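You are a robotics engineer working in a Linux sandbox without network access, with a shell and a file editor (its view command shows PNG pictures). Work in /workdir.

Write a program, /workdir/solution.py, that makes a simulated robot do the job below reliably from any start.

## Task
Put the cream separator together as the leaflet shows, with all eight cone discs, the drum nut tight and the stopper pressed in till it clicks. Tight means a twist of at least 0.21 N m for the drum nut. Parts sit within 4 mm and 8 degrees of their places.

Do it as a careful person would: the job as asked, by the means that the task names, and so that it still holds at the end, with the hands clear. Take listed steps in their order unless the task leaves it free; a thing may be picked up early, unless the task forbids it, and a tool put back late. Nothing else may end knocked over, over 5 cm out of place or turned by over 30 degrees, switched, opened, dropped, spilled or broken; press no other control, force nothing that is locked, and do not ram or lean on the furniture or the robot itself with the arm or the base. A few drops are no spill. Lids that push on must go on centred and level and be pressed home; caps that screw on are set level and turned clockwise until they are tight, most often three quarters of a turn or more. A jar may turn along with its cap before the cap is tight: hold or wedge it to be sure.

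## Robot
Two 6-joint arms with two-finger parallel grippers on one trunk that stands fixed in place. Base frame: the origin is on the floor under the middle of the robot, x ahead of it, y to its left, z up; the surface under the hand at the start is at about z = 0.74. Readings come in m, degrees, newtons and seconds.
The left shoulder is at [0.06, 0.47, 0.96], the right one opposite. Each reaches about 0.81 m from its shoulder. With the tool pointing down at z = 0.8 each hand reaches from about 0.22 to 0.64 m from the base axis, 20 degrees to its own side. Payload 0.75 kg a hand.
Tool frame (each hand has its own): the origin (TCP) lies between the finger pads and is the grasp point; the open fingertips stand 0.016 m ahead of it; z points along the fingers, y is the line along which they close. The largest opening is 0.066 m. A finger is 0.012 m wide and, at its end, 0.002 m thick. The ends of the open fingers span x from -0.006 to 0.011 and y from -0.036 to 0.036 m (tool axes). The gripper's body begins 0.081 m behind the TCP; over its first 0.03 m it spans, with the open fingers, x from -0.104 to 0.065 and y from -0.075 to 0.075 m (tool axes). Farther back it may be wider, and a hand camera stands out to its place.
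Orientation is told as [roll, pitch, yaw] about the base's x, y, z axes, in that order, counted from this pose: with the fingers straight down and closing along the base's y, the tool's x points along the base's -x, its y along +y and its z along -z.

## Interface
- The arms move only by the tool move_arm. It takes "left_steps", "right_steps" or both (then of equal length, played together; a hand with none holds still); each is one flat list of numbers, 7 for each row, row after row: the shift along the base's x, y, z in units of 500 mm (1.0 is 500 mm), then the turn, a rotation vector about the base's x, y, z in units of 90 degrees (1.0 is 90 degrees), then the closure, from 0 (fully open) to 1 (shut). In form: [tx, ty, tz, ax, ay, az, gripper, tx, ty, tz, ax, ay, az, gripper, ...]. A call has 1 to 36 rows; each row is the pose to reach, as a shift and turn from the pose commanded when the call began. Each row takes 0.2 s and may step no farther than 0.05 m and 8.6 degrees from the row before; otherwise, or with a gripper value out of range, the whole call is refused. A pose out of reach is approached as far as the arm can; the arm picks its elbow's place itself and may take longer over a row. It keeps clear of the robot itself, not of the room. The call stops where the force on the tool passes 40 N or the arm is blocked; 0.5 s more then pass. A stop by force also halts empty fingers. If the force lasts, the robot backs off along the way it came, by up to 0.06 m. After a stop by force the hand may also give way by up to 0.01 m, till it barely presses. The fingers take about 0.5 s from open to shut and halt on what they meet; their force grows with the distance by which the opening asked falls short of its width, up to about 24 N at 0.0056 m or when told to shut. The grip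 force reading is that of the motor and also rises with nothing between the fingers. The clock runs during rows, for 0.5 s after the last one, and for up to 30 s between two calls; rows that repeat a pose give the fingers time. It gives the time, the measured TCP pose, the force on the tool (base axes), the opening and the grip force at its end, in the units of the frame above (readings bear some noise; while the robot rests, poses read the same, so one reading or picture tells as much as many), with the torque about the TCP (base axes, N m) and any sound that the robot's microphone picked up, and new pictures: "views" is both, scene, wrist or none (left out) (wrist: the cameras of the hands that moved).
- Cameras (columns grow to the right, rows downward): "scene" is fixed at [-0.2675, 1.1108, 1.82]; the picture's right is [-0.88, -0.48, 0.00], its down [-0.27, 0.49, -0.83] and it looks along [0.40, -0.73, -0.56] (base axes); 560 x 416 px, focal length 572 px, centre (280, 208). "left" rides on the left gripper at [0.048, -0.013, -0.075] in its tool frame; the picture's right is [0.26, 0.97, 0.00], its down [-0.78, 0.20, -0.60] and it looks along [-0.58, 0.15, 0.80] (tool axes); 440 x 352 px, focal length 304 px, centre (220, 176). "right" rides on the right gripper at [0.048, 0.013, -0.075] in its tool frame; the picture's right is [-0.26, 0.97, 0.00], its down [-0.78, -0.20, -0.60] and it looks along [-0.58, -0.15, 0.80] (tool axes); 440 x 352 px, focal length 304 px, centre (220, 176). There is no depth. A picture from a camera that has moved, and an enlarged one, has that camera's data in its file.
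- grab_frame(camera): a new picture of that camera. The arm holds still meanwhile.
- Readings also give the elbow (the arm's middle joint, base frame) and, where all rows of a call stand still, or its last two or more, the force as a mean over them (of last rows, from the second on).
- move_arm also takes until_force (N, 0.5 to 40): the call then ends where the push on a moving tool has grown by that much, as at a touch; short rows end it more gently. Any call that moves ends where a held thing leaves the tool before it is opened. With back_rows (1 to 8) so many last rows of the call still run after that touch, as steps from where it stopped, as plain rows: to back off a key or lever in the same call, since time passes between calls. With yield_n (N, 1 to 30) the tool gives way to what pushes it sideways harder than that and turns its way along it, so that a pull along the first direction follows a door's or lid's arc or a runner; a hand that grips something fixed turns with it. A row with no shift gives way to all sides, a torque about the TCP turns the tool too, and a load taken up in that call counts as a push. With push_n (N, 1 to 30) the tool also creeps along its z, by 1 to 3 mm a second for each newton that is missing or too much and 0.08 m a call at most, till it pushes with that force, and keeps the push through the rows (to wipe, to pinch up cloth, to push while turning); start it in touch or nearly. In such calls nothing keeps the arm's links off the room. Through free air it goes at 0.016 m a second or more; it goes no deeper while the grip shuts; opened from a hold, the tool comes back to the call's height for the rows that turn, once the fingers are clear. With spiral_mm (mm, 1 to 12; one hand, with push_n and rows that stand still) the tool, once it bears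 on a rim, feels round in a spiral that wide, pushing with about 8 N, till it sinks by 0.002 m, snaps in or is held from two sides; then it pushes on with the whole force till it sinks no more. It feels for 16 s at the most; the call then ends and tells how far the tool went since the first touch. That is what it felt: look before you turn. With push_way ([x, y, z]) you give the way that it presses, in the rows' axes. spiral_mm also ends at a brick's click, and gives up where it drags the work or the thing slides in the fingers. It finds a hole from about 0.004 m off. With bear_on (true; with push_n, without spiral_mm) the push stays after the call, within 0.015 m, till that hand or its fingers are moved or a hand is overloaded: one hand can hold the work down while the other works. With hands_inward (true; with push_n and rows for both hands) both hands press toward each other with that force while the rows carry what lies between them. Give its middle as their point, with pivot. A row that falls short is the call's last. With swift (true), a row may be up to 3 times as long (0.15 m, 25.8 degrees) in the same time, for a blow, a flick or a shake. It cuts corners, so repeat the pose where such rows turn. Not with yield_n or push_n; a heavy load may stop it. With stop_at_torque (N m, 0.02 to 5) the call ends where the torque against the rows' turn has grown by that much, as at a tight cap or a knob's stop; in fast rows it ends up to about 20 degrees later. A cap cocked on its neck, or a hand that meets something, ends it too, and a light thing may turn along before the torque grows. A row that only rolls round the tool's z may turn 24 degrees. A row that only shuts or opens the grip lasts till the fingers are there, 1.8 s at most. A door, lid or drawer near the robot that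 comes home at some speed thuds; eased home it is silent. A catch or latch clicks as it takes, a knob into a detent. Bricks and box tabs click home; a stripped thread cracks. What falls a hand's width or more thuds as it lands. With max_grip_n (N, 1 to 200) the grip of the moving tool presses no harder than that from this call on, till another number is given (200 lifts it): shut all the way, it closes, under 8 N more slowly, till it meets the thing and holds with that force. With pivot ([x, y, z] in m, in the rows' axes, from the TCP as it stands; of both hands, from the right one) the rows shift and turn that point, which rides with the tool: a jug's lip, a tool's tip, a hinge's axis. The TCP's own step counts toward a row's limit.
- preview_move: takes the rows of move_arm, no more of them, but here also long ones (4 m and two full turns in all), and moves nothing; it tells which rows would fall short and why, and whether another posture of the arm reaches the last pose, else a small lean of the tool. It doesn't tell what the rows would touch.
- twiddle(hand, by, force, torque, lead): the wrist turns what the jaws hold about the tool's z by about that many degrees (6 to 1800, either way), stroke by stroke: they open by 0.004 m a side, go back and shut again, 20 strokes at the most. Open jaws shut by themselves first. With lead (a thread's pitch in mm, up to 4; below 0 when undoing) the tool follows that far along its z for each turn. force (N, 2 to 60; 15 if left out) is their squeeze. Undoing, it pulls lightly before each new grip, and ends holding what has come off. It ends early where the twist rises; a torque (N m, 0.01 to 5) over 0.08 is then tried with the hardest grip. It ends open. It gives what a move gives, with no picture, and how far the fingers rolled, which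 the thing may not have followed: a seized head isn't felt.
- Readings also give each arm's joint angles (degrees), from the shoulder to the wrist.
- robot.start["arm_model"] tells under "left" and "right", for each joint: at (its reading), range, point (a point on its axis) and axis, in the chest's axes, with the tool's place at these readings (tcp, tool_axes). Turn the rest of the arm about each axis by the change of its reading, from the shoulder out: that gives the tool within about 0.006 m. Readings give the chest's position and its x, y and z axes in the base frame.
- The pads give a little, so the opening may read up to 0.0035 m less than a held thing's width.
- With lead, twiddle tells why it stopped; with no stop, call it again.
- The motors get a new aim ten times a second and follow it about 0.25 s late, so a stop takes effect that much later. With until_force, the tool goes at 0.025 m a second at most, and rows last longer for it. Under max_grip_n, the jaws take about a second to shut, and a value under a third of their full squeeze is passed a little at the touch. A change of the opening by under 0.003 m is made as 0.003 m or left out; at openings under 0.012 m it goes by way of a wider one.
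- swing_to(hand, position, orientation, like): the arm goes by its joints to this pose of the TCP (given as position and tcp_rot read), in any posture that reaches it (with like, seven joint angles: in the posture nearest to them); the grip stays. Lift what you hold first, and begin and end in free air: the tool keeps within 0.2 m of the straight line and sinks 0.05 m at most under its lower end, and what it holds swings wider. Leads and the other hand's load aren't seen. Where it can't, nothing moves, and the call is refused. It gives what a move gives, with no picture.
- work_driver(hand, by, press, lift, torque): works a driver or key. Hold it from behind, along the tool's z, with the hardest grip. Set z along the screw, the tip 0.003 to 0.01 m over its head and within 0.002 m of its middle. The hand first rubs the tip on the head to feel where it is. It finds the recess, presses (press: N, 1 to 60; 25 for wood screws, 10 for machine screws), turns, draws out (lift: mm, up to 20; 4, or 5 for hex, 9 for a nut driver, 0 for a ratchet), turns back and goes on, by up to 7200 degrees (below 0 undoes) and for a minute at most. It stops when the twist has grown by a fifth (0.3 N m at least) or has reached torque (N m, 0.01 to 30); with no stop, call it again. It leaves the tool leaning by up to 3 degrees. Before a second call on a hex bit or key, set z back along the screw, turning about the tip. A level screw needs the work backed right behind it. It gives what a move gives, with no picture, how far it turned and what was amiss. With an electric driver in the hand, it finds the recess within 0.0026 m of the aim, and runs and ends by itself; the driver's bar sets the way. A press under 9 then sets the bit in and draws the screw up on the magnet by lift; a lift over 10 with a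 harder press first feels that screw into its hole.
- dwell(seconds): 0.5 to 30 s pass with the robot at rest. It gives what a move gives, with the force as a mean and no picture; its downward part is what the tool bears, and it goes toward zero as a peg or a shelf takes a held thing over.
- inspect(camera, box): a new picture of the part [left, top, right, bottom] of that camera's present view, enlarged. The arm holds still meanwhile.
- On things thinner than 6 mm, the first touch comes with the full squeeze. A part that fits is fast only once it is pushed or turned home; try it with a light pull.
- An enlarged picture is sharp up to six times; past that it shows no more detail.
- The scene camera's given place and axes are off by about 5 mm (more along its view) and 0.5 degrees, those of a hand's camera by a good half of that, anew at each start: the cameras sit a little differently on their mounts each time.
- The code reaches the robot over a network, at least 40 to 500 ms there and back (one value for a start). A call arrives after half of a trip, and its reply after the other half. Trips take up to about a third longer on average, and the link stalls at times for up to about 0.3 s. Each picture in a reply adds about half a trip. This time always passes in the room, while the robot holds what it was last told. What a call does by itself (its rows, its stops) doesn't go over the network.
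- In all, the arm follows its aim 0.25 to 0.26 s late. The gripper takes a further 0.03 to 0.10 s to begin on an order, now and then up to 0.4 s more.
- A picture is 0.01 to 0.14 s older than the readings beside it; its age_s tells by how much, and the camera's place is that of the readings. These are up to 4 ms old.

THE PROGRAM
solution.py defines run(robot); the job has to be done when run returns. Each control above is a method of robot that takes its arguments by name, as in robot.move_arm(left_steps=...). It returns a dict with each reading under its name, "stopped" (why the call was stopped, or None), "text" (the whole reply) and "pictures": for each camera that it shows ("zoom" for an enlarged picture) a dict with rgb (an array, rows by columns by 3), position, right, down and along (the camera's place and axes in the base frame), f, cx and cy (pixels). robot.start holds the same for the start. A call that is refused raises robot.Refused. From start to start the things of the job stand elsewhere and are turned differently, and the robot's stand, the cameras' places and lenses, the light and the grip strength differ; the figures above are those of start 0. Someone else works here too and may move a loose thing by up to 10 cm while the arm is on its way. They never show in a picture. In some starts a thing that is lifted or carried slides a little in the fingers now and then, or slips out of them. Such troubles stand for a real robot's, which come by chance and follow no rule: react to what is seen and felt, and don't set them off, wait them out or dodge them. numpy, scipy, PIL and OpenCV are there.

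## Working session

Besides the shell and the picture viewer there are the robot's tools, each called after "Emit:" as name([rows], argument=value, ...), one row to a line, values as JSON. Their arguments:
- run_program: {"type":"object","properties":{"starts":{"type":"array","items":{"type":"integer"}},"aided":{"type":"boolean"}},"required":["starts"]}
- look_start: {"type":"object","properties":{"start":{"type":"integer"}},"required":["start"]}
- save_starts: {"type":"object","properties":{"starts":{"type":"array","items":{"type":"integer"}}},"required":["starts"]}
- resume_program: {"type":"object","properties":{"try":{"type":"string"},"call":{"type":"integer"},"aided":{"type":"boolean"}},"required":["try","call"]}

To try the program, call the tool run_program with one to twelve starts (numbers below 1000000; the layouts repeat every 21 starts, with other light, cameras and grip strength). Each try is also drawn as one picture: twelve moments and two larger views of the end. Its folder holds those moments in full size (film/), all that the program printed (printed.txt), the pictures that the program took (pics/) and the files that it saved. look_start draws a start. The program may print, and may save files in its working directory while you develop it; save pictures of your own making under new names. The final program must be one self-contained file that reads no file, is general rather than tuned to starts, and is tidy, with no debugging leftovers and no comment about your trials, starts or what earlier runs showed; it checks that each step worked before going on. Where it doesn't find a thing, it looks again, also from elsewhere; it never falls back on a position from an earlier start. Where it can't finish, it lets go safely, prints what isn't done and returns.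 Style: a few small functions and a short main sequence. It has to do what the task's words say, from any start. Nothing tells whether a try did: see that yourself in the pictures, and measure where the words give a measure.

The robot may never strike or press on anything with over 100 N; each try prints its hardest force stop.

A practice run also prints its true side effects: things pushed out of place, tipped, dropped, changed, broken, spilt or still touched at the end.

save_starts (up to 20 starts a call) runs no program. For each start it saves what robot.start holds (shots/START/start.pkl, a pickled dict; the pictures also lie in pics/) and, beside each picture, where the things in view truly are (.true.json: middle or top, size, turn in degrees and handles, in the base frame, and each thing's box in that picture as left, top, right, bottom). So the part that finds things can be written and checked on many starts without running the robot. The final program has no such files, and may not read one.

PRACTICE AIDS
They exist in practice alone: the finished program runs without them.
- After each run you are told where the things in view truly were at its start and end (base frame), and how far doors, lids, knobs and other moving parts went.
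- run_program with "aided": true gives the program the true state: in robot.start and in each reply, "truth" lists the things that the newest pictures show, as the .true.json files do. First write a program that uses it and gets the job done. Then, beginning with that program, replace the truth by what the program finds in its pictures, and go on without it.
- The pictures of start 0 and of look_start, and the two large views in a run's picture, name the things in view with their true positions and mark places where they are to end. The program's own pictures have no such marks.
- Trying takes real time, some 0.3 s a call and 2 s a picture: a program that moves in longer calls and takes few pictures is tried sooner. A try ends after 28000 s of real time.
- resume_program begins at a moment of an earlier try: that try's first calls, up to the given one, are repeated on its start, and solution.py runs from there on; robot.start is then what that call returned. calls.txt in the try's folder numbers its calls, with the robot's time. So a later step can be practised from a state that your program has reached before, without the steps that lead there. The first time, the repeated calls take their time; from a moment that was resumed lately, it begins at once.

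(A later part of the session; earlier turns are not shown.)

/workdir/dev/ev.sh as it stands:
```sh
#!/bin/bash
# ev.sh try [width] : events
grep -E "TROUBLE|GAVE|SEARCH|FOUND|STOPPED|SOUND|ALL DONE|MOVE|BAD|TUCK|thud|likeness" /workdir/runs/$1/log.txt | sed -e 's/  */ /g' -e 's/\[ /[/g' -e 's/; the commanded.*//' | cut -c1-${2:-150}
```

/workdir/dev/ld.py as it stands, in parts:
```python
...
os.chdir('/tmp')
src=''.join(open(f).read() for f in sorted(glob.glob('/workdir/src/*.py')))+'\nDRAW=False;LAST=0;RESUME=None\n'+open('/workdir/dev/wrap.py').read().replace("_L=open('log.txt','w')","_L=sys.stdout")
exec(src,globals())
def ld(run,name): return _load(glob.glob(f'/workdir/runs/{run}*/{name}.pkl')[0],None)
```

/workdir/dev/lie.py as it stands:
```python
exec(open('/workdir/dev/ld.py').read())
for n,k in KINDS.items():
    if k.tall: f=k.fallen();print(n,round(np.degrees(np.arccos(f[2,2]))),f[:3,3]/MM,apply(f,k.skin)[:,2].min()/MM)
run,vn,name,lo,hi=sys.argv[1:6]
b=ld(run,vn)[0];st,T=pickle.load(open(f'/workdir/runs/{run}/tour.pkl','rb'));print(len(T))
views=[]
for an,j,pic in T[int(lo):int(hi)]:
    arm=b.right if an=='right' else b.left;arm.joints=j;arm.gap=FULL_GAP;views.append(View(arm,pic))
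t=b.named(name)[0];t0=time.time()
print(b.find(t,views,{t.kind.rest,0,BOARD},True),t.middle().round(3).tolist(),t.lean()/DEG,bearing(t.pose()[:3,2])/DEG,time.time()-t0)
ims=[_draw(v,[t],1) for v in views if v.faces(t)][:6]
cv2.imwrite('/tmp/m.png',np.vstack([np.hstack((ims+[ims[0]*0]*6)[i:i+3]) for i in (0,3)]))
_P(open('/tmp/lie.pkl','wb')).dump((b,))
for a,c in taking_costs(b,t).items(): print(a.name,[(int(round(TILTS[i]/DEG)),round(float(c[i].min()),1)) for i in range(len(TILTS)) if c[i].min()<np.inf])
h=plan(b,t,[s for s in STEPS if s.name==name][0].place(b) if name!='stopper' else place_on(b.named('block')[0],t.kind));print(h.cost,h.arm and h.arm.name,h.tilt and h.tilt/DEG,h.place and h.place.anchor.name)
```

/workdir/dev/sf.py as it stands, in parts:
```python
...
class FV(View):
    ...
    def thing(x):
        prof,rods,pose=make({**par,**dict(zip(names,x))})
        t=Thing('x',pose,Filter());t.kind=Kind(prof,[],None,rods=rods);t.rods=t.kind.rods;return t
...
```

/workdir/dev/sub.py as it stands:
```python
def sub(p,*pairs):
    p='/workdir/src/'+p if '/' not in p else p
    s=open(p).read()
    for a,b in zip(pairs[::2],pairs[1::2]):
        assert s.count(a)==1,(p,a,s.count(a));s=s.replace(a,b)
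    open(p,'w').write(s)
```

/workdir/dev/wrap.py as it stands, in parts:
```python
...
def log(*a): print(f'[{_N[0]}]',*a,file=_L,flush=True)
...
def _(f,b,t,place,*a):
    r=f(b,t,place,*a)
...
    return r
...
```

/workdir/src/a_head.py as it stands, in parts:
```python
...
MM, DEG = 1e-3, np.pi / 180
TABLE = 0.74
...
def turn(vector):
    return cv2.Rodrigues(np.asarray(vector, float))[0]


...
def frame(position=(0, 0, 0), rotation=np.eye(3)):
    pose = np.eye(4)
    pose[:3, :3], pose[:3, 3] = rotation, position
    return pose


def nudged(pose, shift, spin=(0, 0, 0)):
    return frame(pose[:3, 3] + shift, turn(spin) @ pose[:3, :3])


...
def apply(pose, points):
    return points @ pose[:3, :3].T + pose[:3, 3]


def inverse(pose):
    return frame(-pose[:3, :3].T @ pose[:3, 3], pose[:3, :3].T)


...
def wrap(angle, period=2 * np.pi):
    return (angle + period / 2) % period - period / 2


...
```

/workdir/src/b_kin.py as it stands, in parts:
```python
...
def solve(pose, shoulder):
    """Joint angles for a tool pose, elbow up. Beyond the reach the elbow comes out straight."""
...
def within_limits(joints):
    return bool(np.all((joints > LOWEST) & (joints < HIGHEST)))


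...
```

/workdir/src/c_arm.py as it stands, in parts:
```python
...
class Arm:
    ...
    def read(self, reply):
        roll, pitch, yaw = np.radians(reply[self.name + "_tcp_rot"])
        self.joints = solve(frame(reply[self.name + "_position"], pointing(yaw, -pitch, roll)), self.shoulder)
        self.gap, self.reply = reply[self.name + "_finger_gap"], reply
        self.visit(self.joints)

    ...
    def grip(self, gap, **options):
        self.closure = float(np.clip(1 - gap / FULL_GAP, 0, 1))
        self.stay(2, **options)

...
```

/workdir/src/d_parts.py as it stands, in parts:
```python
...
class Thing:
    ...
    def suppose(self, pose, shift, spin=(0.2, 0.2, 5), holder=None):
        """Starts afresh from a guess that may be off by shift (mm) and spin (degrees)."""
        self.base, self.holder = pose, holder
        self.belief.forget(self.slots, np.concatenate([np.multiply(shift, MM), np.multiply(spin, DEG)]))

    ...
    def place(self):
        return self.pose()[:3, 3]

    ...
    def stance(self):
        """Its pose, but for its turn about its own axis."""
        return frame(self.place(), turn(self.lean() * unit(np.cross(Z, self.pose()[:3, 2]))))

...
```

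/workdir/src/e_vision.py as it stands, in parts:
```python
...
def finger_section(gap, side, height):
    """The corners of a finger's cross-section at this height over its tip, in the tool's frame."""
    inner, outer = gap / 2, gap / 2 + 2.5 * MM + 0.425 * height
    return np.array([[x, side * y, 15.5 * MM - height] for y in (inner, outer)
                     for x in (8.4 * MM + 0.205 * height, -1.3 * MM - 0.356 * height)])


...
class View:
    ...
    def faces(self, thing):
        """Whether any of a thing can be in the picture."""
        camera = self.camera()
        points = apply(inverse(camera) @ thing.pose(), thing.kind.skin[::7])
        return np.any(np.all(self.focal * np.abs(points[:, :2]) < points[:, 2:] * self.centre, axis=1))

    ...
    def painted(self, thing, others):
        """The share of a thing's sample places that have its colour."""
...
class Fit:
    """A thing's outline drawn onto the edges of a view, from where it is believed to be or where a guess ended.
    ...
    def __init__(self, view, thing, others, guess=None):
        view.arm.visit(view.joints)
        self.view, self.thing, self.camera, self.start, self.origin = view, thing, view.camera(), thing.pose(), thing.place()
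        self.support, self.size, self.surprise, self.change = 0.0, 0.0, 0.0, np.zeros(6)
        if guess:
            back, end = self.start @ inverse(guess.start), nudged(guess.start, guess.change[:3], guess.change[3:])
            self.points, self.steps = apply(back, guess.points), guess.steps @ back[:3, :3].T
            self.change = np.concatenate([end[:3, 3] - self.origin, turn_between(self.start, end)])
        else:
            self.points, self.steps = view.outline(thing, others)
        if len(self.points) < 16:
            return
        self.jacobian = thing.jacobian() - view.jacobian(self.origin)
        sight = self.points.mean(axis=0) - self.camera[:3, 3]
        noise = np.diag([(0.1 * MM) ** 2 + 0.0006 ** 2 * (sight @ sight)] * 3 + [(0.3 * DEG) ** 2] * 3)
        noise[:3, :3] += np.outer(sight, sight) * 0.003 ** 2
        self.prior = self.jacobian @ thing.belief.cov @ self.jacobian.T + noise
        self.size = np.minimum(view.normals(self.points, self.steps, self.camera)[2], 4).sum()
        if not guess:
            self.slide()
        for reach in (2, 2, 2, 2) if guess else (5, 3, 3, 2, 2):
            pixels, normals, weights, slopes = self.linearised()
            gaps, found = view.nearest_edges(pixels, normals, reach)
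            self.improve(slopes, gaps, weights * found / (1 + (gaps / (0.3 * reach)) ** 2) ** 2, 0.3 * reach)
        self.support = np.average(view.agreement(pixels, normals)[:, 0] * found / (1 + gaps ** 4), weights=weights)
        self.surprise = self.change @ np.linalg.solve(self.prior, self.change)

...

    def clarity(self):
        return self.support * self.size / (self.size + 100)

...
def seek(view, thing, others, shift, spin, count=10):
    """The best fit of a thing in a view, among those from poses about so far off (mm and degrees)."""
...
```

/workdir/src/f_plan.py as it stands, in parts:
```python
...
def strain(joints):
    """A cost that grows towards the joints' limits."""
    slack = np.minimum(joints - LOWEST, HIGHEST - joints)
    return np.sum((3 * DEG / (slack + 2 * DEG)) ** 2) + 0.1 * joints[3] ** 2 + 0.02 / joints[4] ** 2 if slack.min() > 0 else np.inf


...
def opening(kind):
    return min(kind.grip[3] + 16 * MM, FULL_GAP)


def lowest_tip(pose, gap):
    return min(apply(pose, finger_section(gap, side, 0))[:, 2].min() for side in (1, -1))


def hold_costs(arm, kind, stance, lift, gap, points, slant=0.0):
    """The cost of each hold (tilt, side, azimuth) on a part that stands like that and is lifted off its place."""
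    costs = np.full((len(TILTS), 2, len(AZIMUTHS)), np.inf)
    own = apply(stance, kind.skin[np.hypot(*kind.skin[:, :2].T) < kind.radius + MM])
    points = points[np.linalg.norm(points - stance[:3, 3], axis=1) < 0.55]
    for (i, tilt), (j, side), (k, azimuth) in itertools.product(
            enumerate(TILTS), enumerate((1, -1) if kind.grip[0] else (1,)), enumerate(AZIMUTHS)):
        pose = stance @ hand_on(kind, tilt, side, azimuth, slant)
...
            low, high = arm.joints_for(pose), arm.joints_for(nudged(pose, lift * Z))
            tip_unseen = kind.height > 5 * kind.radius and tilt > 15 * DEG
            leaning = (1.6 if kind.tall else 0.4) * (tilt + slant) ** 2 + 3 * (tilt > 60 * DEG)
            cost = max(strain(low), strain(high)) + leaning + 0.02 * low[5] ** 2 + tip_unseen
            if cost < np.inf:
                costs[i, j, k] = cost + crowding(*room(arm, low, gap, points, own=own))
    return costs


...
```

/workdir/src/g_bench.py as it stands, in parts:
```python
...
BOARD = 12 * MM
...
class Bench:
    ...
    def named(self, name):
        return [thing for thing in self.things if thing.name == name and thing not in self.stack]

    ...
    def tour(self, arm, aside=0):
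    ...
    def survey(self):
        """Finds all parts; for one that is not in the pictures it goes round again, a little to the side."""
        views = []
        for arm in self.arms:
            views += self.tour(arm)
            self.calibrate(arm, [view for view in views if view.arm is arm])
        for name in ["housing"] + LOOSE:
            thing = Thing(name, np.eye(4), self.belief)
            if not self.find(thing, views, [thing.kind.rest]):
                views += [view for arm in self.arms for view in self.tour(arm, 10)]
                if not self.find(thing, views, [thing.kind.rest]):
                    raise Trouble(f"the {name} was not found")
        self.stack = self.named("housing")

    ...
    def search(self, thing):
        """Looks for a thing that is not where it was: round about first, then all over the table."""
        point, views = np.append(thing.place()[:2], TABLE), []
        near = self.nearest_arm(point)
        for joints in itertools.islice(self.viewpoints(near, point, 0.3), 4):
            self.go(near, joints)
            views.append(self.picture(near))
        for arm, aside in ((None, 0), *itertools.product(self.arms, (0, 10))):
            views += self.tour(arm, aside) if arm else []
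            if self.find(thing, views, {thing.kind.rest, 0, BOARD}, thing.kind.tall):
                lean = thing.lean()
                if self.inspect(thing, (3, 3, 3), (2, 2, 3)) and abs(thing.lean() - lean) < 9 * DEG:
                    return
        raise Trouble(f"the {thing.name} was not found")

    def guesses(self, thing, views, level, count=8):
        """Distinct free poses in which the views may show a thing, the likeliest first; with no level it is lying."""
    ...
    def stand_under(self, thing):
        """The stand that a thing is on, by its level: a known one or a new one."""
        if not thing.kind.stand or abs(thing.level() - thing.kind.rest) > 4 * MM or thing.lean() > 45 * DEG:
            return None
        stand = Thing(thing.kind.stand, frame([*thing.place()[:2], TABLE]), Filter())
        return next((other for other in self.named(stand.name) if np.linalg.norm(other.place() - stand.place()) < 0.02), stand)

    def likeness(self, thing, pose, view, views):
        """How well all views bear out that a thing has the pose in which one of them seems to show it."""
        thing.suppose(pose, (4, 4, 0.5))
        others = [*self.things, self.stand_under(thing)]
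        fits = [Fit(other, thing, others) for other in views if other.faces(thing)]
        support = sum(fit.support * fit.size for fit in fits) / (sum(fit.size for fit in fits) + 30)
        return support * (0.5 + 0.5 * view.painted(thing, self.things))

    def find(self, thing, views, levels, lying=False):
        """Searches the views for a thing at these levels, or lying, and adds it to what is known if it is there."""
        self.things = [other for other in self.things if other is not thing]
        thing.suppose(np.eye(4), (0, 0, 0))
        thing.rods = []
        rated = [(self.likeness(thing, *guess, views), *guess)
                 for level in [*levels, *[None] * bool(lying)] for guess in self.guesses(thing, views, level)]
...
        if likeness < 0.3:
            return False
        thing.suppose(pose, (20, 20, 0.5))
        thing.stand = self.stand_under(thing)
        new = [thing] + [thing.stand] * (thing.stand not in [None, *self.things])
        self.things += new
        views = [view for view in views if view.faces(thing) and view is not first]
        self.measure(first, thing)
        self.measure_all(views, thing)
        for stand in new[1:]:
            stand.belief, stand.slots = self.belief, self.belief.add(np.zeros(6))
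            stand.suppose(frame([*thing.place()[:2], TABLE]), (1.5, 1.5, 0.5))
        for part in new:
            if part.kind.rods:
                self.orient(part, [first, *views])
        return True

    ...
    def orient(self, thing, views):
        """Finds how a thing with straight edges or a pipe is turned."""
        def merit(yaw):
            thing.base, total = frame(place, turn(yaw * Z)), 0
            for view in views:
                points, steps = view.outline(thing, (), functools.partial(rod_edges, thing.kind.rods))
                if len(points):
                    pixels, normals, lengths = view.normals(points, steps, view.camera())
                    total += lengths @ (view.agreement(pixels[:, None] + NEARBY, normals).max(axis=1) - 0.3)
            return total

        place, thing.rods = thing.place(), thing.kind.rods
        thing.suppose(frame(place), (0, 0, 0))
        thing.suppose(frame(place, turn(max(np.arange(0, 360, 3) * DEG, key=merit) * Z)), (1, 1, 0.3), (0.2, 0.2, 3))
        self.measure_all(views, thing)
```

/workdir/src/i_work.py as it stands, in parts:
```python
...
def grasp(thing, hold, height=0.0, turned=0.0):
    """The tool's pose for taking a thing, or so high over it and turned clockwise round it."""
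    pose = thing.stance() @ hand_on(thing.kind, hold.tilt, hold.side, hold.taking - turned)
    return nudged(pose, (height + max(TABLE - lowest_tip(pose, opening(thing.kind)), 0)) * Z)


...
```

Emit:
run_program(starts=[1,5,7,8], aided=true)

```text
start 1: the program ran to its end; ended at 1006 s after 448 calls; force stops 0; side effects: none; picture: runs/041_start1/film.png
truly, at the start (base frame, m): drum base middle [0.342, -0.226, 0.787], turned 59.0 degrees; sealing ring middle [0.33, -0.401, 0.754], turned -92.0 degrees; disc carrier middle [0.686, -0.342, 0.769], turned -62.0 degrees; cone disc middle [0.323, 0.176, 0.771], turned -97.0 degrees; cone disc middle [0.313, 0.091, 0.771], turned -97.0 degrees; cone disc middle [0.302, 0.006, 0.771], turned -97.0 degrees; cone disc middle [0.292, -0.08, 0.771], turned -97.0 degrees; cone disc middle [0.408, 0.166, 0.771], turned -97.0 degrees; cone disc middle [0.398, 0.081, 0.771], turned -97.0 degrees; cone disc middle [0.388, -0.004, 0.771], turned -97.0 degrees; cone disc middle [0.378, -0.09, 0.771], turned -97.0 degrees; necked top disc middle [0.504, 0.044, 0.759], turned 164.0 degrees; drum hood middle [0.52, 0.186, 0.777], turned -91.0 degrees; skim milk spout middle [0.352, -0.569, 0.779], turned -91.0 degrees; cream spout middle [0.486, -0.491, 0.756], turned -83.0 degrees; float chamber middle [0.342, -0.769, 0.76], turned -100.0 degrees
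truly, at the end (base frame, m): drum base middle [0.523, -0.3, 0.897], turned 89.0 degrees; sealing ring middle [0.523, -0.299, 0.86], turned 14.0 degrees; disc carrier middle [0.524, -0.3, 0.887], turned -133.0 degrees; cone disc middle [0.323, 0.176, 0.771], turned -97.0 degrees; cone disc middle [0.313, 0.091, 0.771], turned -97.0 degrees; cone disc middle [0.302, 0.006, 0.771], turned -97.0 degrees; cone disc middle [0.408, 0.166, 0.771], turned -97.0 degrees; cone disc middle [0.398, 0.081, 0.771], turned -97.0 degrees; cone disc middle [0.388, -0.004, 0.771], turned -97.0 degrees; cone disc middle [0.378, -0.09, 0.771], turned -97.0 degrees; necked top disc middle [0.504, 0.044, 0.759], turned 164.0 degrees; drum hood middle [0.52, 0.186, 0.777], turned -91.0 degrees; skim milk spout middle [0.352, -0.569, 0.779], turned -91.0 degrees; cream spout middle [0.486, -0.491, 0.756], turned -83.0 degrees; float chamber middle [0.342, -0.769, 0.76], turned -100.0 degrees; milk float middle [0.53, -0.148, 0.749], turned -85.0 degrees

start 5: the program crashed; ended at 655 s after 327 calls; force stops 0; side effects: none; picture: runs/041_start5/film.png
truly, at the start (base frame, m): drum base middle [0.333, -0.158, 0.787], turned 173.0 degrees; sealing ring middle [0.315, -0.269, 0.754], turned -83.0 degrees; disc carrier middle [0.63, -0.027, 0.769], turned -141.0 degrees; cone disc middle [0.299, 0.247, 0.771], turned -88.0 degrees; cone disc middle [0.302, 0.161, 0.771], turned -88.0 degrees; cone disc middle [0.305, 0.075, 0.771], turned -88.0 degrees; cone disc middle [0.308, -0.011, 0.771], turned -88.0 degrees; cone disc middle [0.385, 0.25, 0.771], turned -88.0 degrees; cone disc middle [0.388, 0.164, 0.771], turned -88.0 degrees; cone disc middle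 [0.391, 0.078, 0.771], turned -88.0 degrees; cone disc middle [0.394, -0.008, 0.771], turned -88.0 degrees; necked top disc middle [0.611, 0.083, 0.759], turned -138.0 degrees; drum hood middle [0.528, 0.243, 0.777], turned 42.0 degrees; skim milk spout middle [0.343, -0.425, 0.779], turned -103.0 degrees; cream spout middle [0.531, -0.449, 0.756], turned -128.0 degrees; float chamber middle [0.347, -0.714, 0.76], turned -51.0 degrees
truly, at the end (base frame, m): drum base middle [0.523, -0.2, 0.897], turned -175.0 degrees; sealing ring middle [0.524, -0.2, 0.86], turned -75.0 degrees; disc carrier middle [0.523, -0.199, 0.887], turned 126.0 degrees; cone disc middle [0.299, 0.247, 0.771], turned -88.0 degrees; cone disc middle [0.302, 0.161, 0.771], turned -88.0 degrees; cone disc middle [0.305, 0.075, 0.771], turned -88.0 degrees; cone disc middle [0.313, -0.104, 0.749], turned -84.0 degrees; cone disc middle [0.385, 0.25, 0.771], turned -88.0 degrees; cone disc middle [0.388, 0.164, 0.771], turned -88.0 degrees; cone disc middle [0.391, 0.078, 0.771], turned -88.0 degrees; cone disc middle [0.394, -0.008, 0.771], turned -88.0 degrees; necked top disc middle [0.611, 0.083, 0.759], turned -138.0 degrees; drum hood middle [0.528, 0.243, 0.777], turned 42.0 degrees; skim milk spout middle [0.343, -0.425, 0.779], turned -103.0 degrees; cream spout middle [0.531, -0.449, 0.756], turned -128.0 degrees; float chamber middle [0.347, -0.714, 0.76], turned -51.0 degrees
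Traceback (most recent call last):
  File "solution.py", line 2009, in run
    assemble(bench,STEPS[i])
    ~~~~~~~~^^^^^^^^^^^^^^^^
  File "solution.py", line 1823, in assemble
    elif not place.has(thing) and not push(bench, bench, thing):
                                      ~~~~^^^^^^^^^^^^^^^^^^^^^
  File "solution.py", line 1734, in push
    hold, way = plan_push(bench, later, thing, rod)
                ~~~~~~~~~^^^^^^^^^^^^^^^^^^^^^^^^^^
  File "solution.py", line 1430, in plan_push
    radius, level = next(low for low, high in zip(thing.kind.profile, thing.kind.profile[1:])
                    ~~~~^^^^^^^^^^^^^^^^^^^^^^^^^^^^^^^^^^^^^^^^^^^^^^^^^^^^^^^^^^^^^^^^^^^^^
StopIteration

start 7: the program ran to its end; ended at 1231 s after 617 calls; force stops 0; side effects: none; picture: runs/041_start7/film.png
truly, at the start (base frame, m): drum base middle [0.259, -0.193, 0.787], turned 4.0 degrees; sealing ring middle [0.297, -0.328, 0.754], turned -106.0 degrees; disc carrier middle [0.672, -0.29, 0.769], turned 58.0 degrees; cone disc middle [0.258, 0.212, 0.771], turned -88.0 degrees; cone disc middle [0.26, 0.126, 0.771], turned -88.0 degrees; cone disc middle [0.263, 0.04, 0.771], turned -88.0 degrees; cone disc middle [0.265, -0.046, 0.771], turned -88.0 degrees; cone disc middle [0.344, 0.215, 0.771], turned -88.0 degrees; cone disc middle [0.346, 0.129, 0.771], turned -88.0 degrees; cone disc middle [0.349, 0.043, 0.771], turned -88.0 degrees; cone disc middle [0.351, -0.043, 0.771], turned -88.0 degrees; necked top disc middle [0.449, 0.263, 0.759], turned -134.0 degrees; drum hood middle [0.464, -0.066, 0.777], turned -55.0 degrees; skim milk spout middle [0.28, -0.523, 0.779], turned -89.0 degrees; cream spout middle [0.471, -0.436, 0.756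], turned -13.0 degrees; float chamber middle [0.421, -0.785, 0.76], turned 96.0 degrees
truly, at the end (base frame, m): drum base middle [0.473, -0.25, 0.897], turned 1.0 degrees; disc carrier middle [0.474, -0.249, 0.887], turned 47.0 degrees; cone disc middle [0.258, 0.212, 0.771], turned -88.0 degrees; cone disc middle [0.26, 0.126, 0.771], turned -88.0 degrees; cone disc middle [0.263, 0.04, 0.771], turned -88.0 degrees; cone disc middle [0.228, -0.049, 0.765], turned -82.0 degrees; cone disc middle [0.344, 0.215, 0.771], turned -88.0 degrees; cone disc middle [0.346, 0.129, 0.771], turned -88.0 degrees; cone disc middle [0.349, 0.043, 0.771], turned -88.0 degrees; cone disc middle [0.351, -0.043, 0.771], turned -88.0 degrees; necked top disc middle [0.449, 0.263, 0.759], turned -134.0 degrees; drum hood middle [0.464, -0.066, 0.777], turned -55.0 degrees; skim milk spout middle [0.28, -0.523, 0.779], turned -89.0 degrees; cream spout middle [0.471, -0.436, 0.756], turned -13.0 degrees; float chamber middle [0.421, -0.785, 0.76], turned 96.0 degrees; milk float middle [0.488, 0.095, 0.749], turned 123.0 degrees

start 8: the program ran to its end; ended at 939 s after 431 calls; force stops 1, the hardest at 47 N; side effects: none; picture: runs/041_start8/film.png
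truly, at the start (base frame, m): drum base middle [0.315, -0.116, 0.787], turned -99.0 degrees; sealing ring middle [0.271, -0.215, 0.754], turned -88.0 degrees; disc carrier middle [0.632, -0.179, 0.769], turned -62.0 degrees; cone disc middle [0.248, 0.249, 0.771], turned -89.0 degrees; cone disc middle [0.249, 0.163, 0.771], turned -89.0 degrees; cone disc middle [0.251, 0.077, 0.771], turned -89.0 degrees; cone disc middle [0.253, -0.009, 0.771], turned -89.0 degrees; cone disc middle [0.334, 0.251, 0.771], turned -89.0 degrees; cone disc middle [0.335, 0.165, 0.771], turned -89.0 degrees; cone disc middle [0.337, 0.079, 0.771], turned -89.0 degrees; cone disc middle [0.339, -0.007, 0.771], turned -89.0 degrees; necked top disc middle [0.556, 0.006, 0.759], turned -94.0 degrees; drum hood middle [0.487, 0.137, 0.777], turned -108.0 degrees; skim milk spout middle [0.278, -0.362, 0.779], turned -91.0 degrees; cream spout middle [0.435, -0.373, 0.756], turned -82.0 degrees; float chamber middle [0.39, -0.578, 0.76], turned -34.0 degrees
truly, at the end (base frame, m): drum base middle [0.473, -0.15, 0.897], turned -87.0 degrees; sealing ring middle [0.474, -0.149, 0.86], turned -148.0 degrees; disc carrier middle [0.474, -0.15, 0.887], turned -67.0 degrees; cone disc middle [0.248, 0.249, 0.771], turned -89.0 degrees; cone disc middle [0.249, 0.163, 0.771], turned -89.0 degrees; cone disc middle [0.255, -0.008, 0.775], turned -81.0 degrees; cone disc middle [0.334, 0.251, 0.771], turned -89.0 degrees; cone disc middle [0.335, 0.165, 0.771], turned -89.0 degrees; cone disc middle [0.339, -0.007, 0.771], turned -89.0 degrees; necked top disc middle [0.556, 0.006, 0.759], turned -94.0 degrees; drum hood middle [0.487, 0.137, 0.777], turned -108.0 degrees; skim milk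 spout middle [0.279, -0.368, 0.779], turned -91.0 degrees; cream spout middle [0.435, -0.373, 0.756], turned -82.0 degrees; float chamber middle [0.39, -0.578, 0.76], turned -34.0 degrees; milk float middle [0.599, 0.128, 0.749], turned -141.0 degrees; milk tank middle [0.675, -0.662, 0.785], turned 64.0 degrees
```

```bash
cd /workdir; for s in 1 5 7 8; do echo == $s; dev/ev.sh 041_start$s 125 | grep -vE "likeness|TROUBLE dropped" | sed -e 's/ch \[0. 0. 0. 0. 0. 0.\]//' -e 's/ lean.*|.*//' -e 's/ rel .* yaw / /'; done
```

```text
== 1
[46] MOVE drum base [0.344, -0.228, 0.74] right cost 0.3 tilt 0 side 1 az 60 72 to housing [0.525, -0.304]
[58] TROUBLE test drop drum base [-3.9 -7.1 20. ] 23.769430791582458
[66] look r free BAD sup 0.06/1024  drum base rel [-180.7 76.5 -0.1]
[68] look r free BAD sup 0.09/1024  drum base rel [-180.5 76.5 -0.1]
[70] look r free BAD sup 0.12/1019  drum base rel [-180.6 76.4 -0.1]
[70] SEARCH drum base [0.344, -0.228, 0.74]
[80] FOUND drum base [0.372, -0.178, 0.741]
[80] MOVED False drum base 0 aside 198.4 over -109.6
[80] MOVE drum base [0.372, -0.178, 0.741] right cost 0.3 tilt 0 side 1 az 48 72 to housing [0.524, -0.304]
[115] MOVED True drum base 25 aside 0.4 over 2.3
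[115] MOVE sealing ring [0.332, -0.405, 0.751] right cost 3.0 tilt 20 side 1 az 336 72 to drum base [0.525, -0.305]
[127] TROUBLE test drop sealing ring [26.8 4.8 20. ] 5.595849102023875
[135] SEARCH sealing ring [0.349, -0.404, 0.749]
[145] FOUND sealing ring [0.348, -0.404, 0.744]
[145] MOVED False sealing ring 1 aside 203.5 over -112.8
[145] MOVE sealing ring [0.348, -0.404, 0.744] right cost 3.5 tilt 20 side 1 az 336 72 to drum base [0.524, -0.305]
[192] MOVED True sealing ring 103 aside 0.7 over 0.3
[192] MOVE disc carrier [0.688, -0.347, 0.74] right cost 2.4 tilt 20 side 1 az 36 36 to drum base [0.525, -0.304]
[205] TROUBLE test drop disc carrier [-10.1 17.6 20. ] 25.39302463529467
[213] look r free BAD sup 0.16/646  disc carrier rel [163.9 -42.3 -0.1]
[215] look r free BAD sup 0.24/673  disc carrier rel [163.9 -42.3 -0.1]
[217] look r free BAD sup 0.09/716  disc carrier rel [163.9 -42.3 -0.1]
[217] SEARCH disc carrier [0.688, -0.347, 0.74]
[227] FOUND disc carrier [0.708, -0.328, 0.74]
[227] MOVED False disc carrier 1 aside 184.9 over -117.8
[227] MOVE disc carrier [0.708, -0.328, 0.74] right cost 3.0 tilt 30 side 1 az 24 0 to drum base [0.525, -0.304]
[277] MOVED True disc carrier -24 aside 1.3 over 0.8
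[277] MOVE cone disc [0.294, -0.082, 0.763] right cost 2.3 tilt 20 side 1 az 96 348 to drum base [0.524, -0.305]
[293] TROUBLE test drop cone disc [-28.1 4. 20. ] 5.737292559800399
[297] SOUND thud, thud
[297] TEXT heard: thud, thud
[301] look r free BAD sup 0.17/511  cone disc rel [-228.9 222.8 22. ]
[303] look r free BAD sup 0.19/543  cone disc rel [-228.9 222.7 22. ]
[305] look r free BAD sup 0.13/543  cone disc rel [-228.8 222.7 22. ]
[305] SEARCH cone disc [0.295, -0.082, 0.762]
[317] look l free BAD sup 0.10/551 ch [0.1 0. -0. 0. 0. 0. ] cone disc rel [-203.7 547.5 -0. ]
[319] look l free BAD sup 0.08/518 ch [-0. -0. -0. 0. 0. 0.] cone disc rel [-203.7 547.5 -0. ]
[321] look l free BAD sup 0.10/553  cone disc rel [-203.7 547.5 -0. ]
[351] look l free BAD sup 0.06/545 ch [0. -0. -0. 0. 0. 0.] cone disc rel [-203.7 547.7 -0. ]
[353] look l free BAD sup 0.05/507 ch [-0. -0. -0. 0. 0. 0.] cone disc rel [-203.7 547.7 -0. ]
[355] look l free BAD sup 0.12/550 ch [0. -0. -0. 0. 0. 0.] cone disc rel [-203.7 547.7 -0. ]
[385] look l free BAD sup 0.09/550 ch [0. -0. -0. 0. 0. 0.] cone disc rel [-203.7 547.7 -0. ]
[387] look l free BAD sup 0.07/511 ch [0. -0. -0. 0. 0. 0.] cone disc rel [-203.7 547.7 -0. ]
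[389] look l free BAD sup 0.08/550 ch [0. -0. -0. 0. 0. 0.] cone disc rel [-203.7 547.7 -0. ]
[410] look r free BAD sup 0.21/523  cone disc rel [214.4 166.9 -0. ]
[413] look r free BAD sup 0.15/566  cone disc rel [214.4 166.9 -0. ]
[416] look r free BAD sup 0.10/360  cone disc rel [214.4 166.9 -0. ]
[438] look r free BAD sup 0.23/528  cone disc rel [205.5 163.9 12. ]
[441] look r free BAD sup 0.15/558  cone disc rel [205.5 163.9 12. ]
[444] look r free BAD sup 0.13/357  cone disc rel [205.5 163.9 12. ]
[444] GAVE UP the cone disc was not found
== 5
[46] MOVE drum base [0.332, -0.157, 0.74] right cost 0.4 tilt 0 side 1 az 72 96 to housing [0.522, -0.199]
[59] TROUBLE test drop drum base [-20.7 4. 20. ] 8.704096439205326
[67] look r free BAD sup 0.09/1029  drum base rel [-190.4 42.5 -0.2]
[69] look r free BAD sup 0.10/1029  drum base rel [-190.4 42.4 -0.2]
[71] look r free BAD sup 0.10/1021  drum base rel [-190.4 42.4 -0.2]
[71] SEARCH drum base [0.332, -0.157, 0.74]
[81] FOUND drum base [0.301, -0.186, 0.741]
[81] MOVED False drum base -0 aside 221.5 over -109.2
[81] MOVE drum base [0.301, -0.186, 0.741] right cost 0.4 tilt 0 side 1 az 84 96 to housing [0.522, -0.199]
[118] MOVED True drum base 11 aside 0.3 over 1.5
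[118] MOVE sealing ring [0.314, -0.269, 0.751] right cost 2.5 tilt 20 side -1 az 192 96 to drum base [0.522, -0.199]
[133] TROUBLE test drop sealing ring [0.2 -15.7 20. ] 6.551318589885291
[141] look r free BAD sup 0.32/603  sealing ring rel [-208.2 -68.8 12. ]
[143] SEARCH sealing ring [0.314, -0.276, 0.747]
[153] FOUND sealing ring [0.314, -0.28, 0.746]
[153] MOVED False sealing ring 0 aside 224.0 over -110.3
[153] MOVE sealing ring [0.314, -0.28, 0.746] right cost 3.1 tilt 20 side -1 az 336 96 to drum base [0.522, -0.199]
[161] look r free BAD sup 0.21/304  sealing ring rel [-210.3 -79.1 5.6]
[161] TROUBLE the sealing ring is not where it was
[166] MOVED False sealing ring 1 aside 222.9 over -101.9
[166] MOVE sealing ring [0.315, -0.281, 0.747] right cost 3.5 tilt 30 side 1 az 324 324 to drum base [0.522, -0.199]
[216] MOVED True sealing ring 2 aside 1.0 over -0.3
[216] MOVE disc carrier [0.628, -0.026, 0.74] right cost 5.0 tilt 45 side 1 az 36 96 to drum base [0.522, -0.198]
[231] TROUBLE test drop disc carrier [-15.5 -6.7 20. ] 8.47575566623066
[239] look r free BAD sup 0.20/635  disc carrier rel [106. 172.6 0.4]
[242] look r free BAD sup 0.15/704  disc carrier rel [106. 172.6 0.4]
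[244] MOVED False disc carrier -2 aside 209.5 over -109.3
[244] MOVE disc carrier [0.633, -0.021, 0.747] right cost 5.6 tilt 55 side 1 az 24 312 to drum base [0.522, -0.199]
[294] MOVED True disc carrier -76 aside 1.3 over 2.9
[294] MOVE cone disc [0.307, -0.011, 0.763] right cost 2.3 tilt 20 side 1 az 96 48 to drum base [0.522, -0.198]
[305] TROUBLE test drop cone disc [10.1 -25.9 20. ] 6.208983877726803
[313] look r free BAD sup 0.09/533  cone disc rel [-205.3 160.4 0. ]
[315] look r free BAD sup 0.05/531  cone disc rel [-205.3 160.4 0. ]
[317] look r free BAD sup 0.09/537  cone disc rel [-205.3 160.4 0. ]
[317] SEARCH cone disc [0.317, -0.039, 0.74]
[327] FOUND cone disc [0.311, -0.102, 0.741]
[327] MOVED False cone disc -0 aside 231.5 over -121.1
== 7
[46] MOVE float [0.602, -0.144, 0.74] right cost 7.2 tilt 30 side 1 az 336 48 to mark [0.48, 0.07]
[59] TROUBLE test drop float [0.7 -7.6 20. ] 1.2786018000616677
[67] look r free BAD sup 0.23/302  float rel [131.2 110. -0.2]
[69] MOVED False float -5 aside 251.3 over -1.0
[69] MOVE float [0.597, -0.152, 0.738] right cost 9.6 tilt 38 side 1 az 324 60 to mark [0.48, 0.09]
[92] look r held BAD sup 0.35/343  float rel [9.2 341.7 25.4]
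[116] MOVED True float 87 aside 4.2 over 0.8
[116] MOVE drum base [0.257, -0.196, 0.74] right cost 0.3 tilt 0 side 1 az 84 84 to housing [0.471, -0.253]
[126] TROUBLE test drop drum base [11.6 -10.2 20. ] 20.848924948919624
[134] look r free BAD sup 0.18/1026  drum base rel [-214.1 56.7 -0. ]
[136] look r free BAD sup 0.19/1024  drum base rel [-214.1 56.7 -0. ]
[138] look r free BAD sup 0.18/1025  drum base rel [-214. 56.6 -0. ]
[138] SEARCH drum base [0.257, -0.196, 0.74]
[148] FOUND drum base [0.273, -0.15, 0.74]
[148] MOVED False drum base -1 aside 223.2 over -110.0
[148] MOVE drum base [0.273, -0.15, 0.74] right cost 0.3 tilt 0 side 1 az 60 84 to housing [0.471, -0.252]
[188] MOVED True drum base -16 aside 0.4 over 3.3
[188] MOVE sealing ring [0.296, -0.331, 0.752] right cost 2.9 tilt 20 side 1 az 324 72 to drum base [0.471, -0.253]
[200] TROUBLE test drop sealing ring [-11.4 -12.8 20. ] 3.1269181257148153
[208] SEARCH sealing ring [0.287, -0.342, 0.749]
[274] look r free BAD sup 0.22/619 ch [0. -0. 0. 0. 0. 0.] sealing ring rel [-185.3 -86.9 0.8]
[320] FOUND sealing ring [0.286, -0.341, 0.75]
[320] MOVED False sealing ring -2 aside 206.1 over -103.9
[320] MOVE sealing ring [0.286, -0.341, 0.75] right cost 3.4 tilt 20 side 1 az 300 72 to drum base [0.471, -0.253]
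[323] look r free BAD sup 0.26/744 ch [-0. 0. 0. 0. 0. 0.] sealing ring rel [-185.4 -89. 9.9]
[323] TROUBLE the sealing ring is not where it was
[328] MOVED False sealing ring -3 aside 205.8 over -98.4
[328] MOVE sealing ring [0.286, -0.341, 0.749] right cost 3.3 tilt 20 side 1 az 276 348 to drum base [0.471, -0.253]
[378] MOVED True sealing ring 72 aside 0.8 over 0.5
[378] MOVE disc carrier [0.672, -0.292, 0.74] right cost 2.1 tilt 20 side 1 az 24 336 to drum base [0.471, -0.252]
[392] TROUBLE test drop disc carrier [-10.7 -5.9 20. ] 0.6644496689749008
[400] MOVED False disc carrier 0 aside 193.3 over -116.8
[400] MOVE disc carrier [0.66, -0.297, 0.74] right cost 2.1 tilt 10 side 1 az 24 12 to drum base [0.471, -0.252]
[450] MOVED True disc carrier -13 aside 0.6 over 2.9
[450] MOVE cone disc [0.263, -0.049, 0.763] right cost 3.1 tilt 20 side 1 az 156 0 to drum base [0.471, -0.252]
[460] TROUBLE test drop cone disc [1.8 6.1 20. ] 0.12077398970407491
[468] MOVED False cone disc -6 aside 291.3 over -75.8
[468] MOVE cone disc [0.261, -0.051, 0.769] right cost 2.5 tilt 30 side 1 az 84 12 to drum base [0.471, -0.252]
[488] TROUBLE test drop cone disc [-21.4 0. 20. ] 0.24830324009070903
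[496] look r free BAD sup 0.15/549  cone disc rel [-208.1 204.8 22. ]
[498] look r free BAD sup 0.15/512  cone disc rel [-208.1 204.8 22. ]
[500] look r free BAD sup 0.15/513  cone disc rel [-208. 204.7 22. ]
[500] SEARCH cone disc [0.263, -0.048, 0.762]
[608] look r free BAD sup 0.11/523  cone disc rel [242.7 168.5 12. ]
[610] look r free BAD sup 0.09/507  cone disc rel [242.7 168.5 12. ]
[612] look r free BAD sup 0.21/479  cone disc rel [242.7 168.5 12. ]
[612] GAVE UP the cone disc was not found
== 8
[46] MOVE drum base [0.315, -0.114, 0.74] right cost 0.4 tilt 0 side 1 az 0 96 to housing [0.473, -0.15]
[56] TROUBLE test drop drum base [22.3 11.7 20. ] 11.102051182689731
[64] look r free BAD sup 0.47/1028  drum base rel [-158.6 34.7 -0.2]
[66] MOVED False drum base -1 aside 182.6 over -108.3
[66] MOVE drum base [0.297, -0.103, 0.74] right cost 0.4 tilt 0 side 1 az 72 96 to housing [0.473, -0.149]
[116] MOVED True drum base 14 aside 0.8 over 0.5
[116] MOVE sealing ring [0.271, -0.215, 0.751] right cost 2.8 tilt 20 side -1 az 192 348 to drum base [0.474, -0.15]
[129] TROUBLE test drop sealing ring [-2.1 10.6 20. ] 5.13794718866004
[137] look r free BAD sup 0.17/603  sealing ring rel [-202.5 -64.5 12. ]
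[139] SEARCH sealing ring [0.259, -0.196, 0.748]
[149] FOUND sealing ring [0.257, -0.196, 0.74]
[149] MOVED False sealing ring -0 aside 221.4 over -116.4
[149] MOVE sealing ring [0.257, -0.196, 0.74] right cost 7.5 tilt 20 side -1 az 0 336 to drum base [0.474, -0.151]
[159] STOPPED stopped in row 4 (right hand): the force on the tool passed its limit at 47 N (the readings are from after the 
[159] TROUBLE the right arm stopped: stopped in row 4 (right hand): the force on the tool passed its limit at 47 N (the readi
[164] look r free BAD sup 0.41/601  sealing ring rel [-216.3 -45.6 0.5]
[166] MOVED False sealing ring 1 aside 216.9 over -101.6
[166] MOVE sealing ring [0.261, -0.193, 0.748] right cost 2.6 tilt 20 side -1 az 132 72 to drum base [0.473, -0.151]
[210] MOVED True sealing ring -58 aside 0.3 over 0.9
[210] MOVE disc carrier [0.633, -0.178, 0.74] right cost 2.7 tilt 20 side 1 az 36 24 to drum base [0.473, -0.151]
[224] TROUBLE test drop disc carrier [-16.5 -16.9 20. ] 17.463469683218907
[232] MOVED False disc carrier -1 aside 165.4 over -115.8
[232] MOVE disc carrier [0.637, -0.177, 0.742] right cost 2.6 tilt 20 side 1 az 36 24 to drum base [0.473, -0.151]
[289] MOVED True disc carrier -13 aside 0.7 over 2.9
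[289] MOVE cone disc [0.253, -0.009, 0.762] right cost 2.4 tilt 10 side 1 az 180 84 to drum base [0.473, -0.151]
[298] TROUBLE test drop cone disc [15.1 -7. 20. ] 0.3999923372148614
[306] SEARCH cone disc [0.251, -0.01, 0.757]
[343] look l free BAD sup 0.14/353  cone disc rel [272.5 154.4 0. ]
[345] look l free BAD sup 0.20/372  cone disc rel [272.5 154.4 0. ]
[347] look l free BAD sup 0.13/344  cone disc rel [272.5 154.3 0. ]
[377] look l free BAD sup 0.17/353  cone disc rel [272.5 154.3 0. ]
[379] look l free BAD sup 0.16/372  cone disc rel [272.5 154.3 0. ]
[381] look l free BAD sup 0.12/341  cone disc rel [272.5 154.3 0. ]
[402] look r free BAD sup 0.20/352  cone disc rel [264.7 133.7 12. ]
[404] look r free BAD sup 0.11/338 ch [-0. 0. -0. 0. 0. 0.] cone disc rel [264.7 133.7 12. ]
[406] look r free BAD sup 0.26/334  cone disc rel [264.7 133.7 12. ]
[426] GAVE UP the cone disc was not found
```

```bash
cd /workdir; cat > /tmp/e.py <<'EOF'
exec(open('dev/sub.py').read())
sub('h_plan.py','''    radius, level = next(low for low, high in zip(thing.kind.profile, thing.kind.profile[1:])
                         if low[0] == high[0] and high[1] - low[1] > 10 * MM)
''','''    widening, rise = np.diff(thing.kind.profile, axis=0).T
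    radius, level = thing.kind.profile[np.argmax(rise * (widening == 0))]
''')
sub('f_plan.py','''def lowest_tip(pose, gap):
    return min(apply(pose, finger_section(gap, side, 0))[:, 2].min() for side in (1, -1))
''','''def digging(pose, gap):
    """How far the fingertips would be under the table's top, beyond just touching it."""
    tips = apply(pose, np.vstack([finger_section(gap, side, 0) for side in (1, -1)]))
    return max(TABLE - 1 * MM - tips[:, 2].min(), 0)
''','''        if lowest_tip(pose, gap) > TABLE - 1.5 * MM and within_limits(solve(pose, arm.shoulder) + [0, 0, 8 * DEG, 0, 0, 0]):
''','''        if within_limits(solve(pose, arm.shoulder) + [0, 0, 8 * DEG, 0, 0, 0]) and digging(pose, gap) < kind.grip[2]:
''','''            cost = max(strain(low), strain(high)) + leaning + 0.02 * low[5] ** 2 + tip_unseen
''','''            cost = max(strain(low), strain(high)) + leaning + 0.02 * low[5] ** 2 + tip_unseen + digging(pose, gap) / MM
''')
sub('i_work.py','''(height + max(TABLE - lowest_tip(pose, opening(thing.kind)), 0)) * Z)''','''(height + digging(pose, opening(thing.kind))) * Z)''')
sub('g_bench.py','''            if self.find(thing, views, {thing.kind.rest, 0, BOARD}, thing.kind.tall):
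''','''            if self.find(thing, views, tumbled=True):
''','''            if not self.find(thing, views, [thing.kind.rest]):
                views += [view for arm in self.arms for view in self.tour(arm, 10)]
                if not self.find(thing, views, [thing.kind.rest]):
''','''            if not self.find(thing, views):
                views += [view for arm in self.arms for view in self.tour(arm, 10)]
                if not self.find(thing, views):
''','''    def likeness(self, thing, pose, view, views):
        """How well all views bear out that a thing has the pose in which one of them seems to show it."""
        thing.suppose(pose, (4, 4, 0.5))
        others = [*self.things, self.stand_under(thing)]
        fits = [Fit(other, thing, others) for other in views if other.faces(thing)]
        support = sum(fit.support * fit.size for fit in fits) / (sum(fit.size for fit in fits) + 30)
        return support * (0.5 + 0.5 * view.painted(thing, self.things))
''','''    def likeness(self, thing, pose, view, views, askew):
        """How well all views bear out that a thing has the pose in which one of them seems to show it, and that pose.

        If it may lie askew, its lean is taken from that view.
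        """
        thing.suppose(pose, (4, 4, 0.5 + 3 * askew), (0.2 + 4 * askew, 0.2 + 4 * askew, 5))
        if askew:
            thing.base = pose = seek(view, thing, self.things, (4, 4, 4), (15, 15, 3)).end()
        others = [*self.things, self.stand_under(thing)]
        fits = [Fit(other, thing, others) for other in views if other.faces(thing)]
        support = sum(fit.support * fit.size for fit in fits) / (sum(fit.size for fit in fits) + 30)
        return support * (0.5 + 0.5 * view.painted(thing, self.things)) - 0.1 * askew, pose
''','''    def find(self, thing, views, levels, lying=False):
        """Searches the views for a thing at these levels, or lying, and adds it to what is known if it is there."""
''','''    def find(self, thing, views, tumbled=False):
        """Searches the views for a thing, which may have tumbled, and adds it to what is known if it is there."""
''','''        rated = [(self.likeness(thing, *guess, views), *guess)
                 for level in [*levels, *[None] * bool(lying)] for guess in self.guesses(thing, views, level)]
        likeness, pose, first = max(rated, key=lambda guess: guess[0], default=(0, None, None))
''','''        levels = {thing.kind.rest, 0, BOARD, None if thing.kind.tall else 0} if tumbled else {thing.kind.rest}
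        rated = [(*self.likeness(thing, pose, view, views, askew), view, askew)
                 for level in levels for pose, view in self.guesses(thing, views, level) for askew in {False, tumbled}]
        likeness, pose, first, askew = max(rated, key=lambda guess: guess[0], default=(0, None, None, None))
''','''        thing.suppose(pose, (20, 20, 0.5))
''','''        thing.suppose(pose, (20, 20, 0.5 + 5 * askew), (0.2 + 6 * askew, 0.2 + 6 * askew, 5))
''','''        place, thing.rods = thing.place(), thing.kind.rods
        thing.suppose(frame(place), (0, 0, 0))
        thing.suppose(frame(place, turn(max(np.arange(0, 360, 3) * DEG, key=merit) * Z)), (1, 1, 0.3), (0.2, 0.2, 3))
''','''        stance, thing.rods = thing.stance(), thing.kind.rods
        thing.suppose(stance, (0, 0, 0))
        yaw = max(np.arange(0, 360, 3) * DEG, key=merit)
        thing.suppose(stance @ frame(rotation=turn(yaw * Z)), (1, 1, 0.3), (0.2, 0.2, 3))
''','''            thing.base, total = frame(place, turn(yaw * Z)), 0
''','''            thing.base, total = stance @ frame(rotation=turn(yaw * Z)), 0
''')
sub('e_vision.py','''            back, end = self.start @ inverse(guess.start), nudged(guess.start, guess.change[:3], guess.change[3:])
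''','''            back, end = self.start @ inverse(guess.start), guess.end()
''','''    def clarity(self):
''','''    def end(self):
        return nudged(self.start, self.change[:3], self.change[3:])

    def clarity(self):
''')
sub('/workdir/dev/wrap.py',"""    if b.stack and r>.2: log('  likeness',place[:3,3].round(3).tolist(),round(np.degrees(np.arccos(min(place[2,2],1)))),round(r,2))""",
"""    if b.stack and r[0]>.27: log('  likeness',r[1][:3,3].round(3).tolist(),round(np.degrees(np.arccos(min(r[1][2,2],1)))),round(r[0],2),a[-1])""")
sub('/workdir/dev/lie.py',"b.find(t,views,{t.kind.rest,0,BOARD},True)","b.find(t,views,True)","t=b.named(name)[0];","t=ld_t;","b=ld(run,vn)[0];","b,_,_,ld_t,_=ld(run,vn);")
EOF
python3 /tmp/e.py; (python3 dev/lie.py 041_start7 v_0500 'cone disc' 22 44 | tail -n +6 > /tmp/d1.txt; cp /tmp/m.png /tmp/m1.png ) ; python3 dev/lie.py 041_start8 v_0306 'cone disc' 22 44 | tail -n +6; cat /tmp/d1.txt; grep -h truth runs/041_start8/log.txt | sed -n '/0.255, -0.008/p' | head -1;  grep -h truth runs/041_start7/log.txt | sed -n '/0.228, -0.049/p' | head -1; python3 dev/mont.py /tmp/m2.png 1 0.8 /tmp/m1.png /tmp/m.png
```

```text
66
[0]   likeness [0.738, 0.001, 0.758] 45 0.37 True
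[0]   likeness [0.728, -0.004, 0.768] 65 0.35 True
[0]   likeness [0.764, 0.016, 0.74] 0 0.29 False
[0]   likeness [0.754, 0.009, 0.739] 32 0.33 True
[0]   likeness [0.744, 0.004, 0.74] 0 0.32 False
[0]   likeness [0.748, 0.006, 0.747] 44 0.33 True
[0]   likeness [0.751, 0.007, 0.743] 37 0.35 True
[0]   likeness [0.734, -0.002, 0.752] 0 0.28 False
[0]   likeness [0.74, 0.003, 0.752] 32 0.29 True
True [0.733, -0.007, 0.767] 44.40188107902984 -119.94391428268828 10.214710712432861
right []
left []
inf right -55.0 drum base
110
[0]   likeness [0.263, -0.047, 0.762] 0 0.51 False
[0]   likeness [0.263, -0.048, 0.764] 0 0.41 True
[0]   likeness [0.669, -0.291, 0.762] 0 0.4 False
[0]   likeness [0.67, -0.291, 0.755] 2 0.39 True
[0]   likeness [0.706, -0.073, 0.762] 0 0.31 False
[0]   likeness [0.711, -0.075, 0.76] 7 0.35 True
[0]   likeness [0.647, -0.298, 0.762] 0 0.33 False
[0]   likeness [0.65, -0.3, 0.762] 6 0.3 True
[0]   likeness [0.271, -0.033, 0.74] 0 0.48 False
[0]   likeness [0.271, -0.035, 0.742] 10 0.36 True
[0]   likeness [0.673, -0.291, 0.74] 0 0.5 False
[0]   likeness [0.671, -0.291, 0.741] 1 0.41 True
[0]   likeness [0.72, -0.075, 0.74] 0 0.34 False
[0]   likeness [0.735, -0.077, 0.729] 11 0.29 True
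[0]   likeness [0.733, -0.062, 0.736] 30 0.33 True
[0]   likeness [0.267, -0.041, 0.752] 0 0.48 False
[0]   likeness [0.266, -0.043, 0.756] 4 0.44 True
[0]   likeness [0.671, -0.291, 0.752] 0 0.47 False
[0]   likeness [0.671, -0.291, 0.743] 2 0.41 True
[0]   likeness [0.712, -0.075, 0.752] 0 0.33 False
[0]   likeness [0.718, -0.074, 0.751] 18 0.3 True
[0]   likeness [0.725, -0.064, 0.752] 0 0.3 False
[0]   likeness [0.729, -0.063, 0.744] 48 0.28 True
True [0.263, -0.048, 0.773] 0.049027452164407744 -112.5238618693796 9.499398231506348
right [(-48, 7.0), (-40, 1.5), (-30, 0.9), (-20, 0.6), (-10, 0.5), (0, 0.6), (10, 0.5), (20, 0.7), (30, 1.0), (38, 1.2), (45, 1.7), (50, 2.2)]
left [(-48, 13.6), (-40, 2.7), (-30, 1.1), (-20, 0.8), (-10, 0.5), (0, 0.6), (10, 0.5), (20, 0.8), (30, 1.1), (38, 2.3), (45, 8.1)]
3.016726243330814 right 10.0 drum base
[306]      truth [0.255, -0.008, 0.775] [0.747, 0.802] yaw -81.0 tilt 37 est [0.2507, -0.0075, 0.7652] 2
[496]      truth [0.228, -0.049, 0.765] [0.739, 0.792] yaw -82.0 tilt 40 est [0.2631, -0.0476, 0.7707] -16
```

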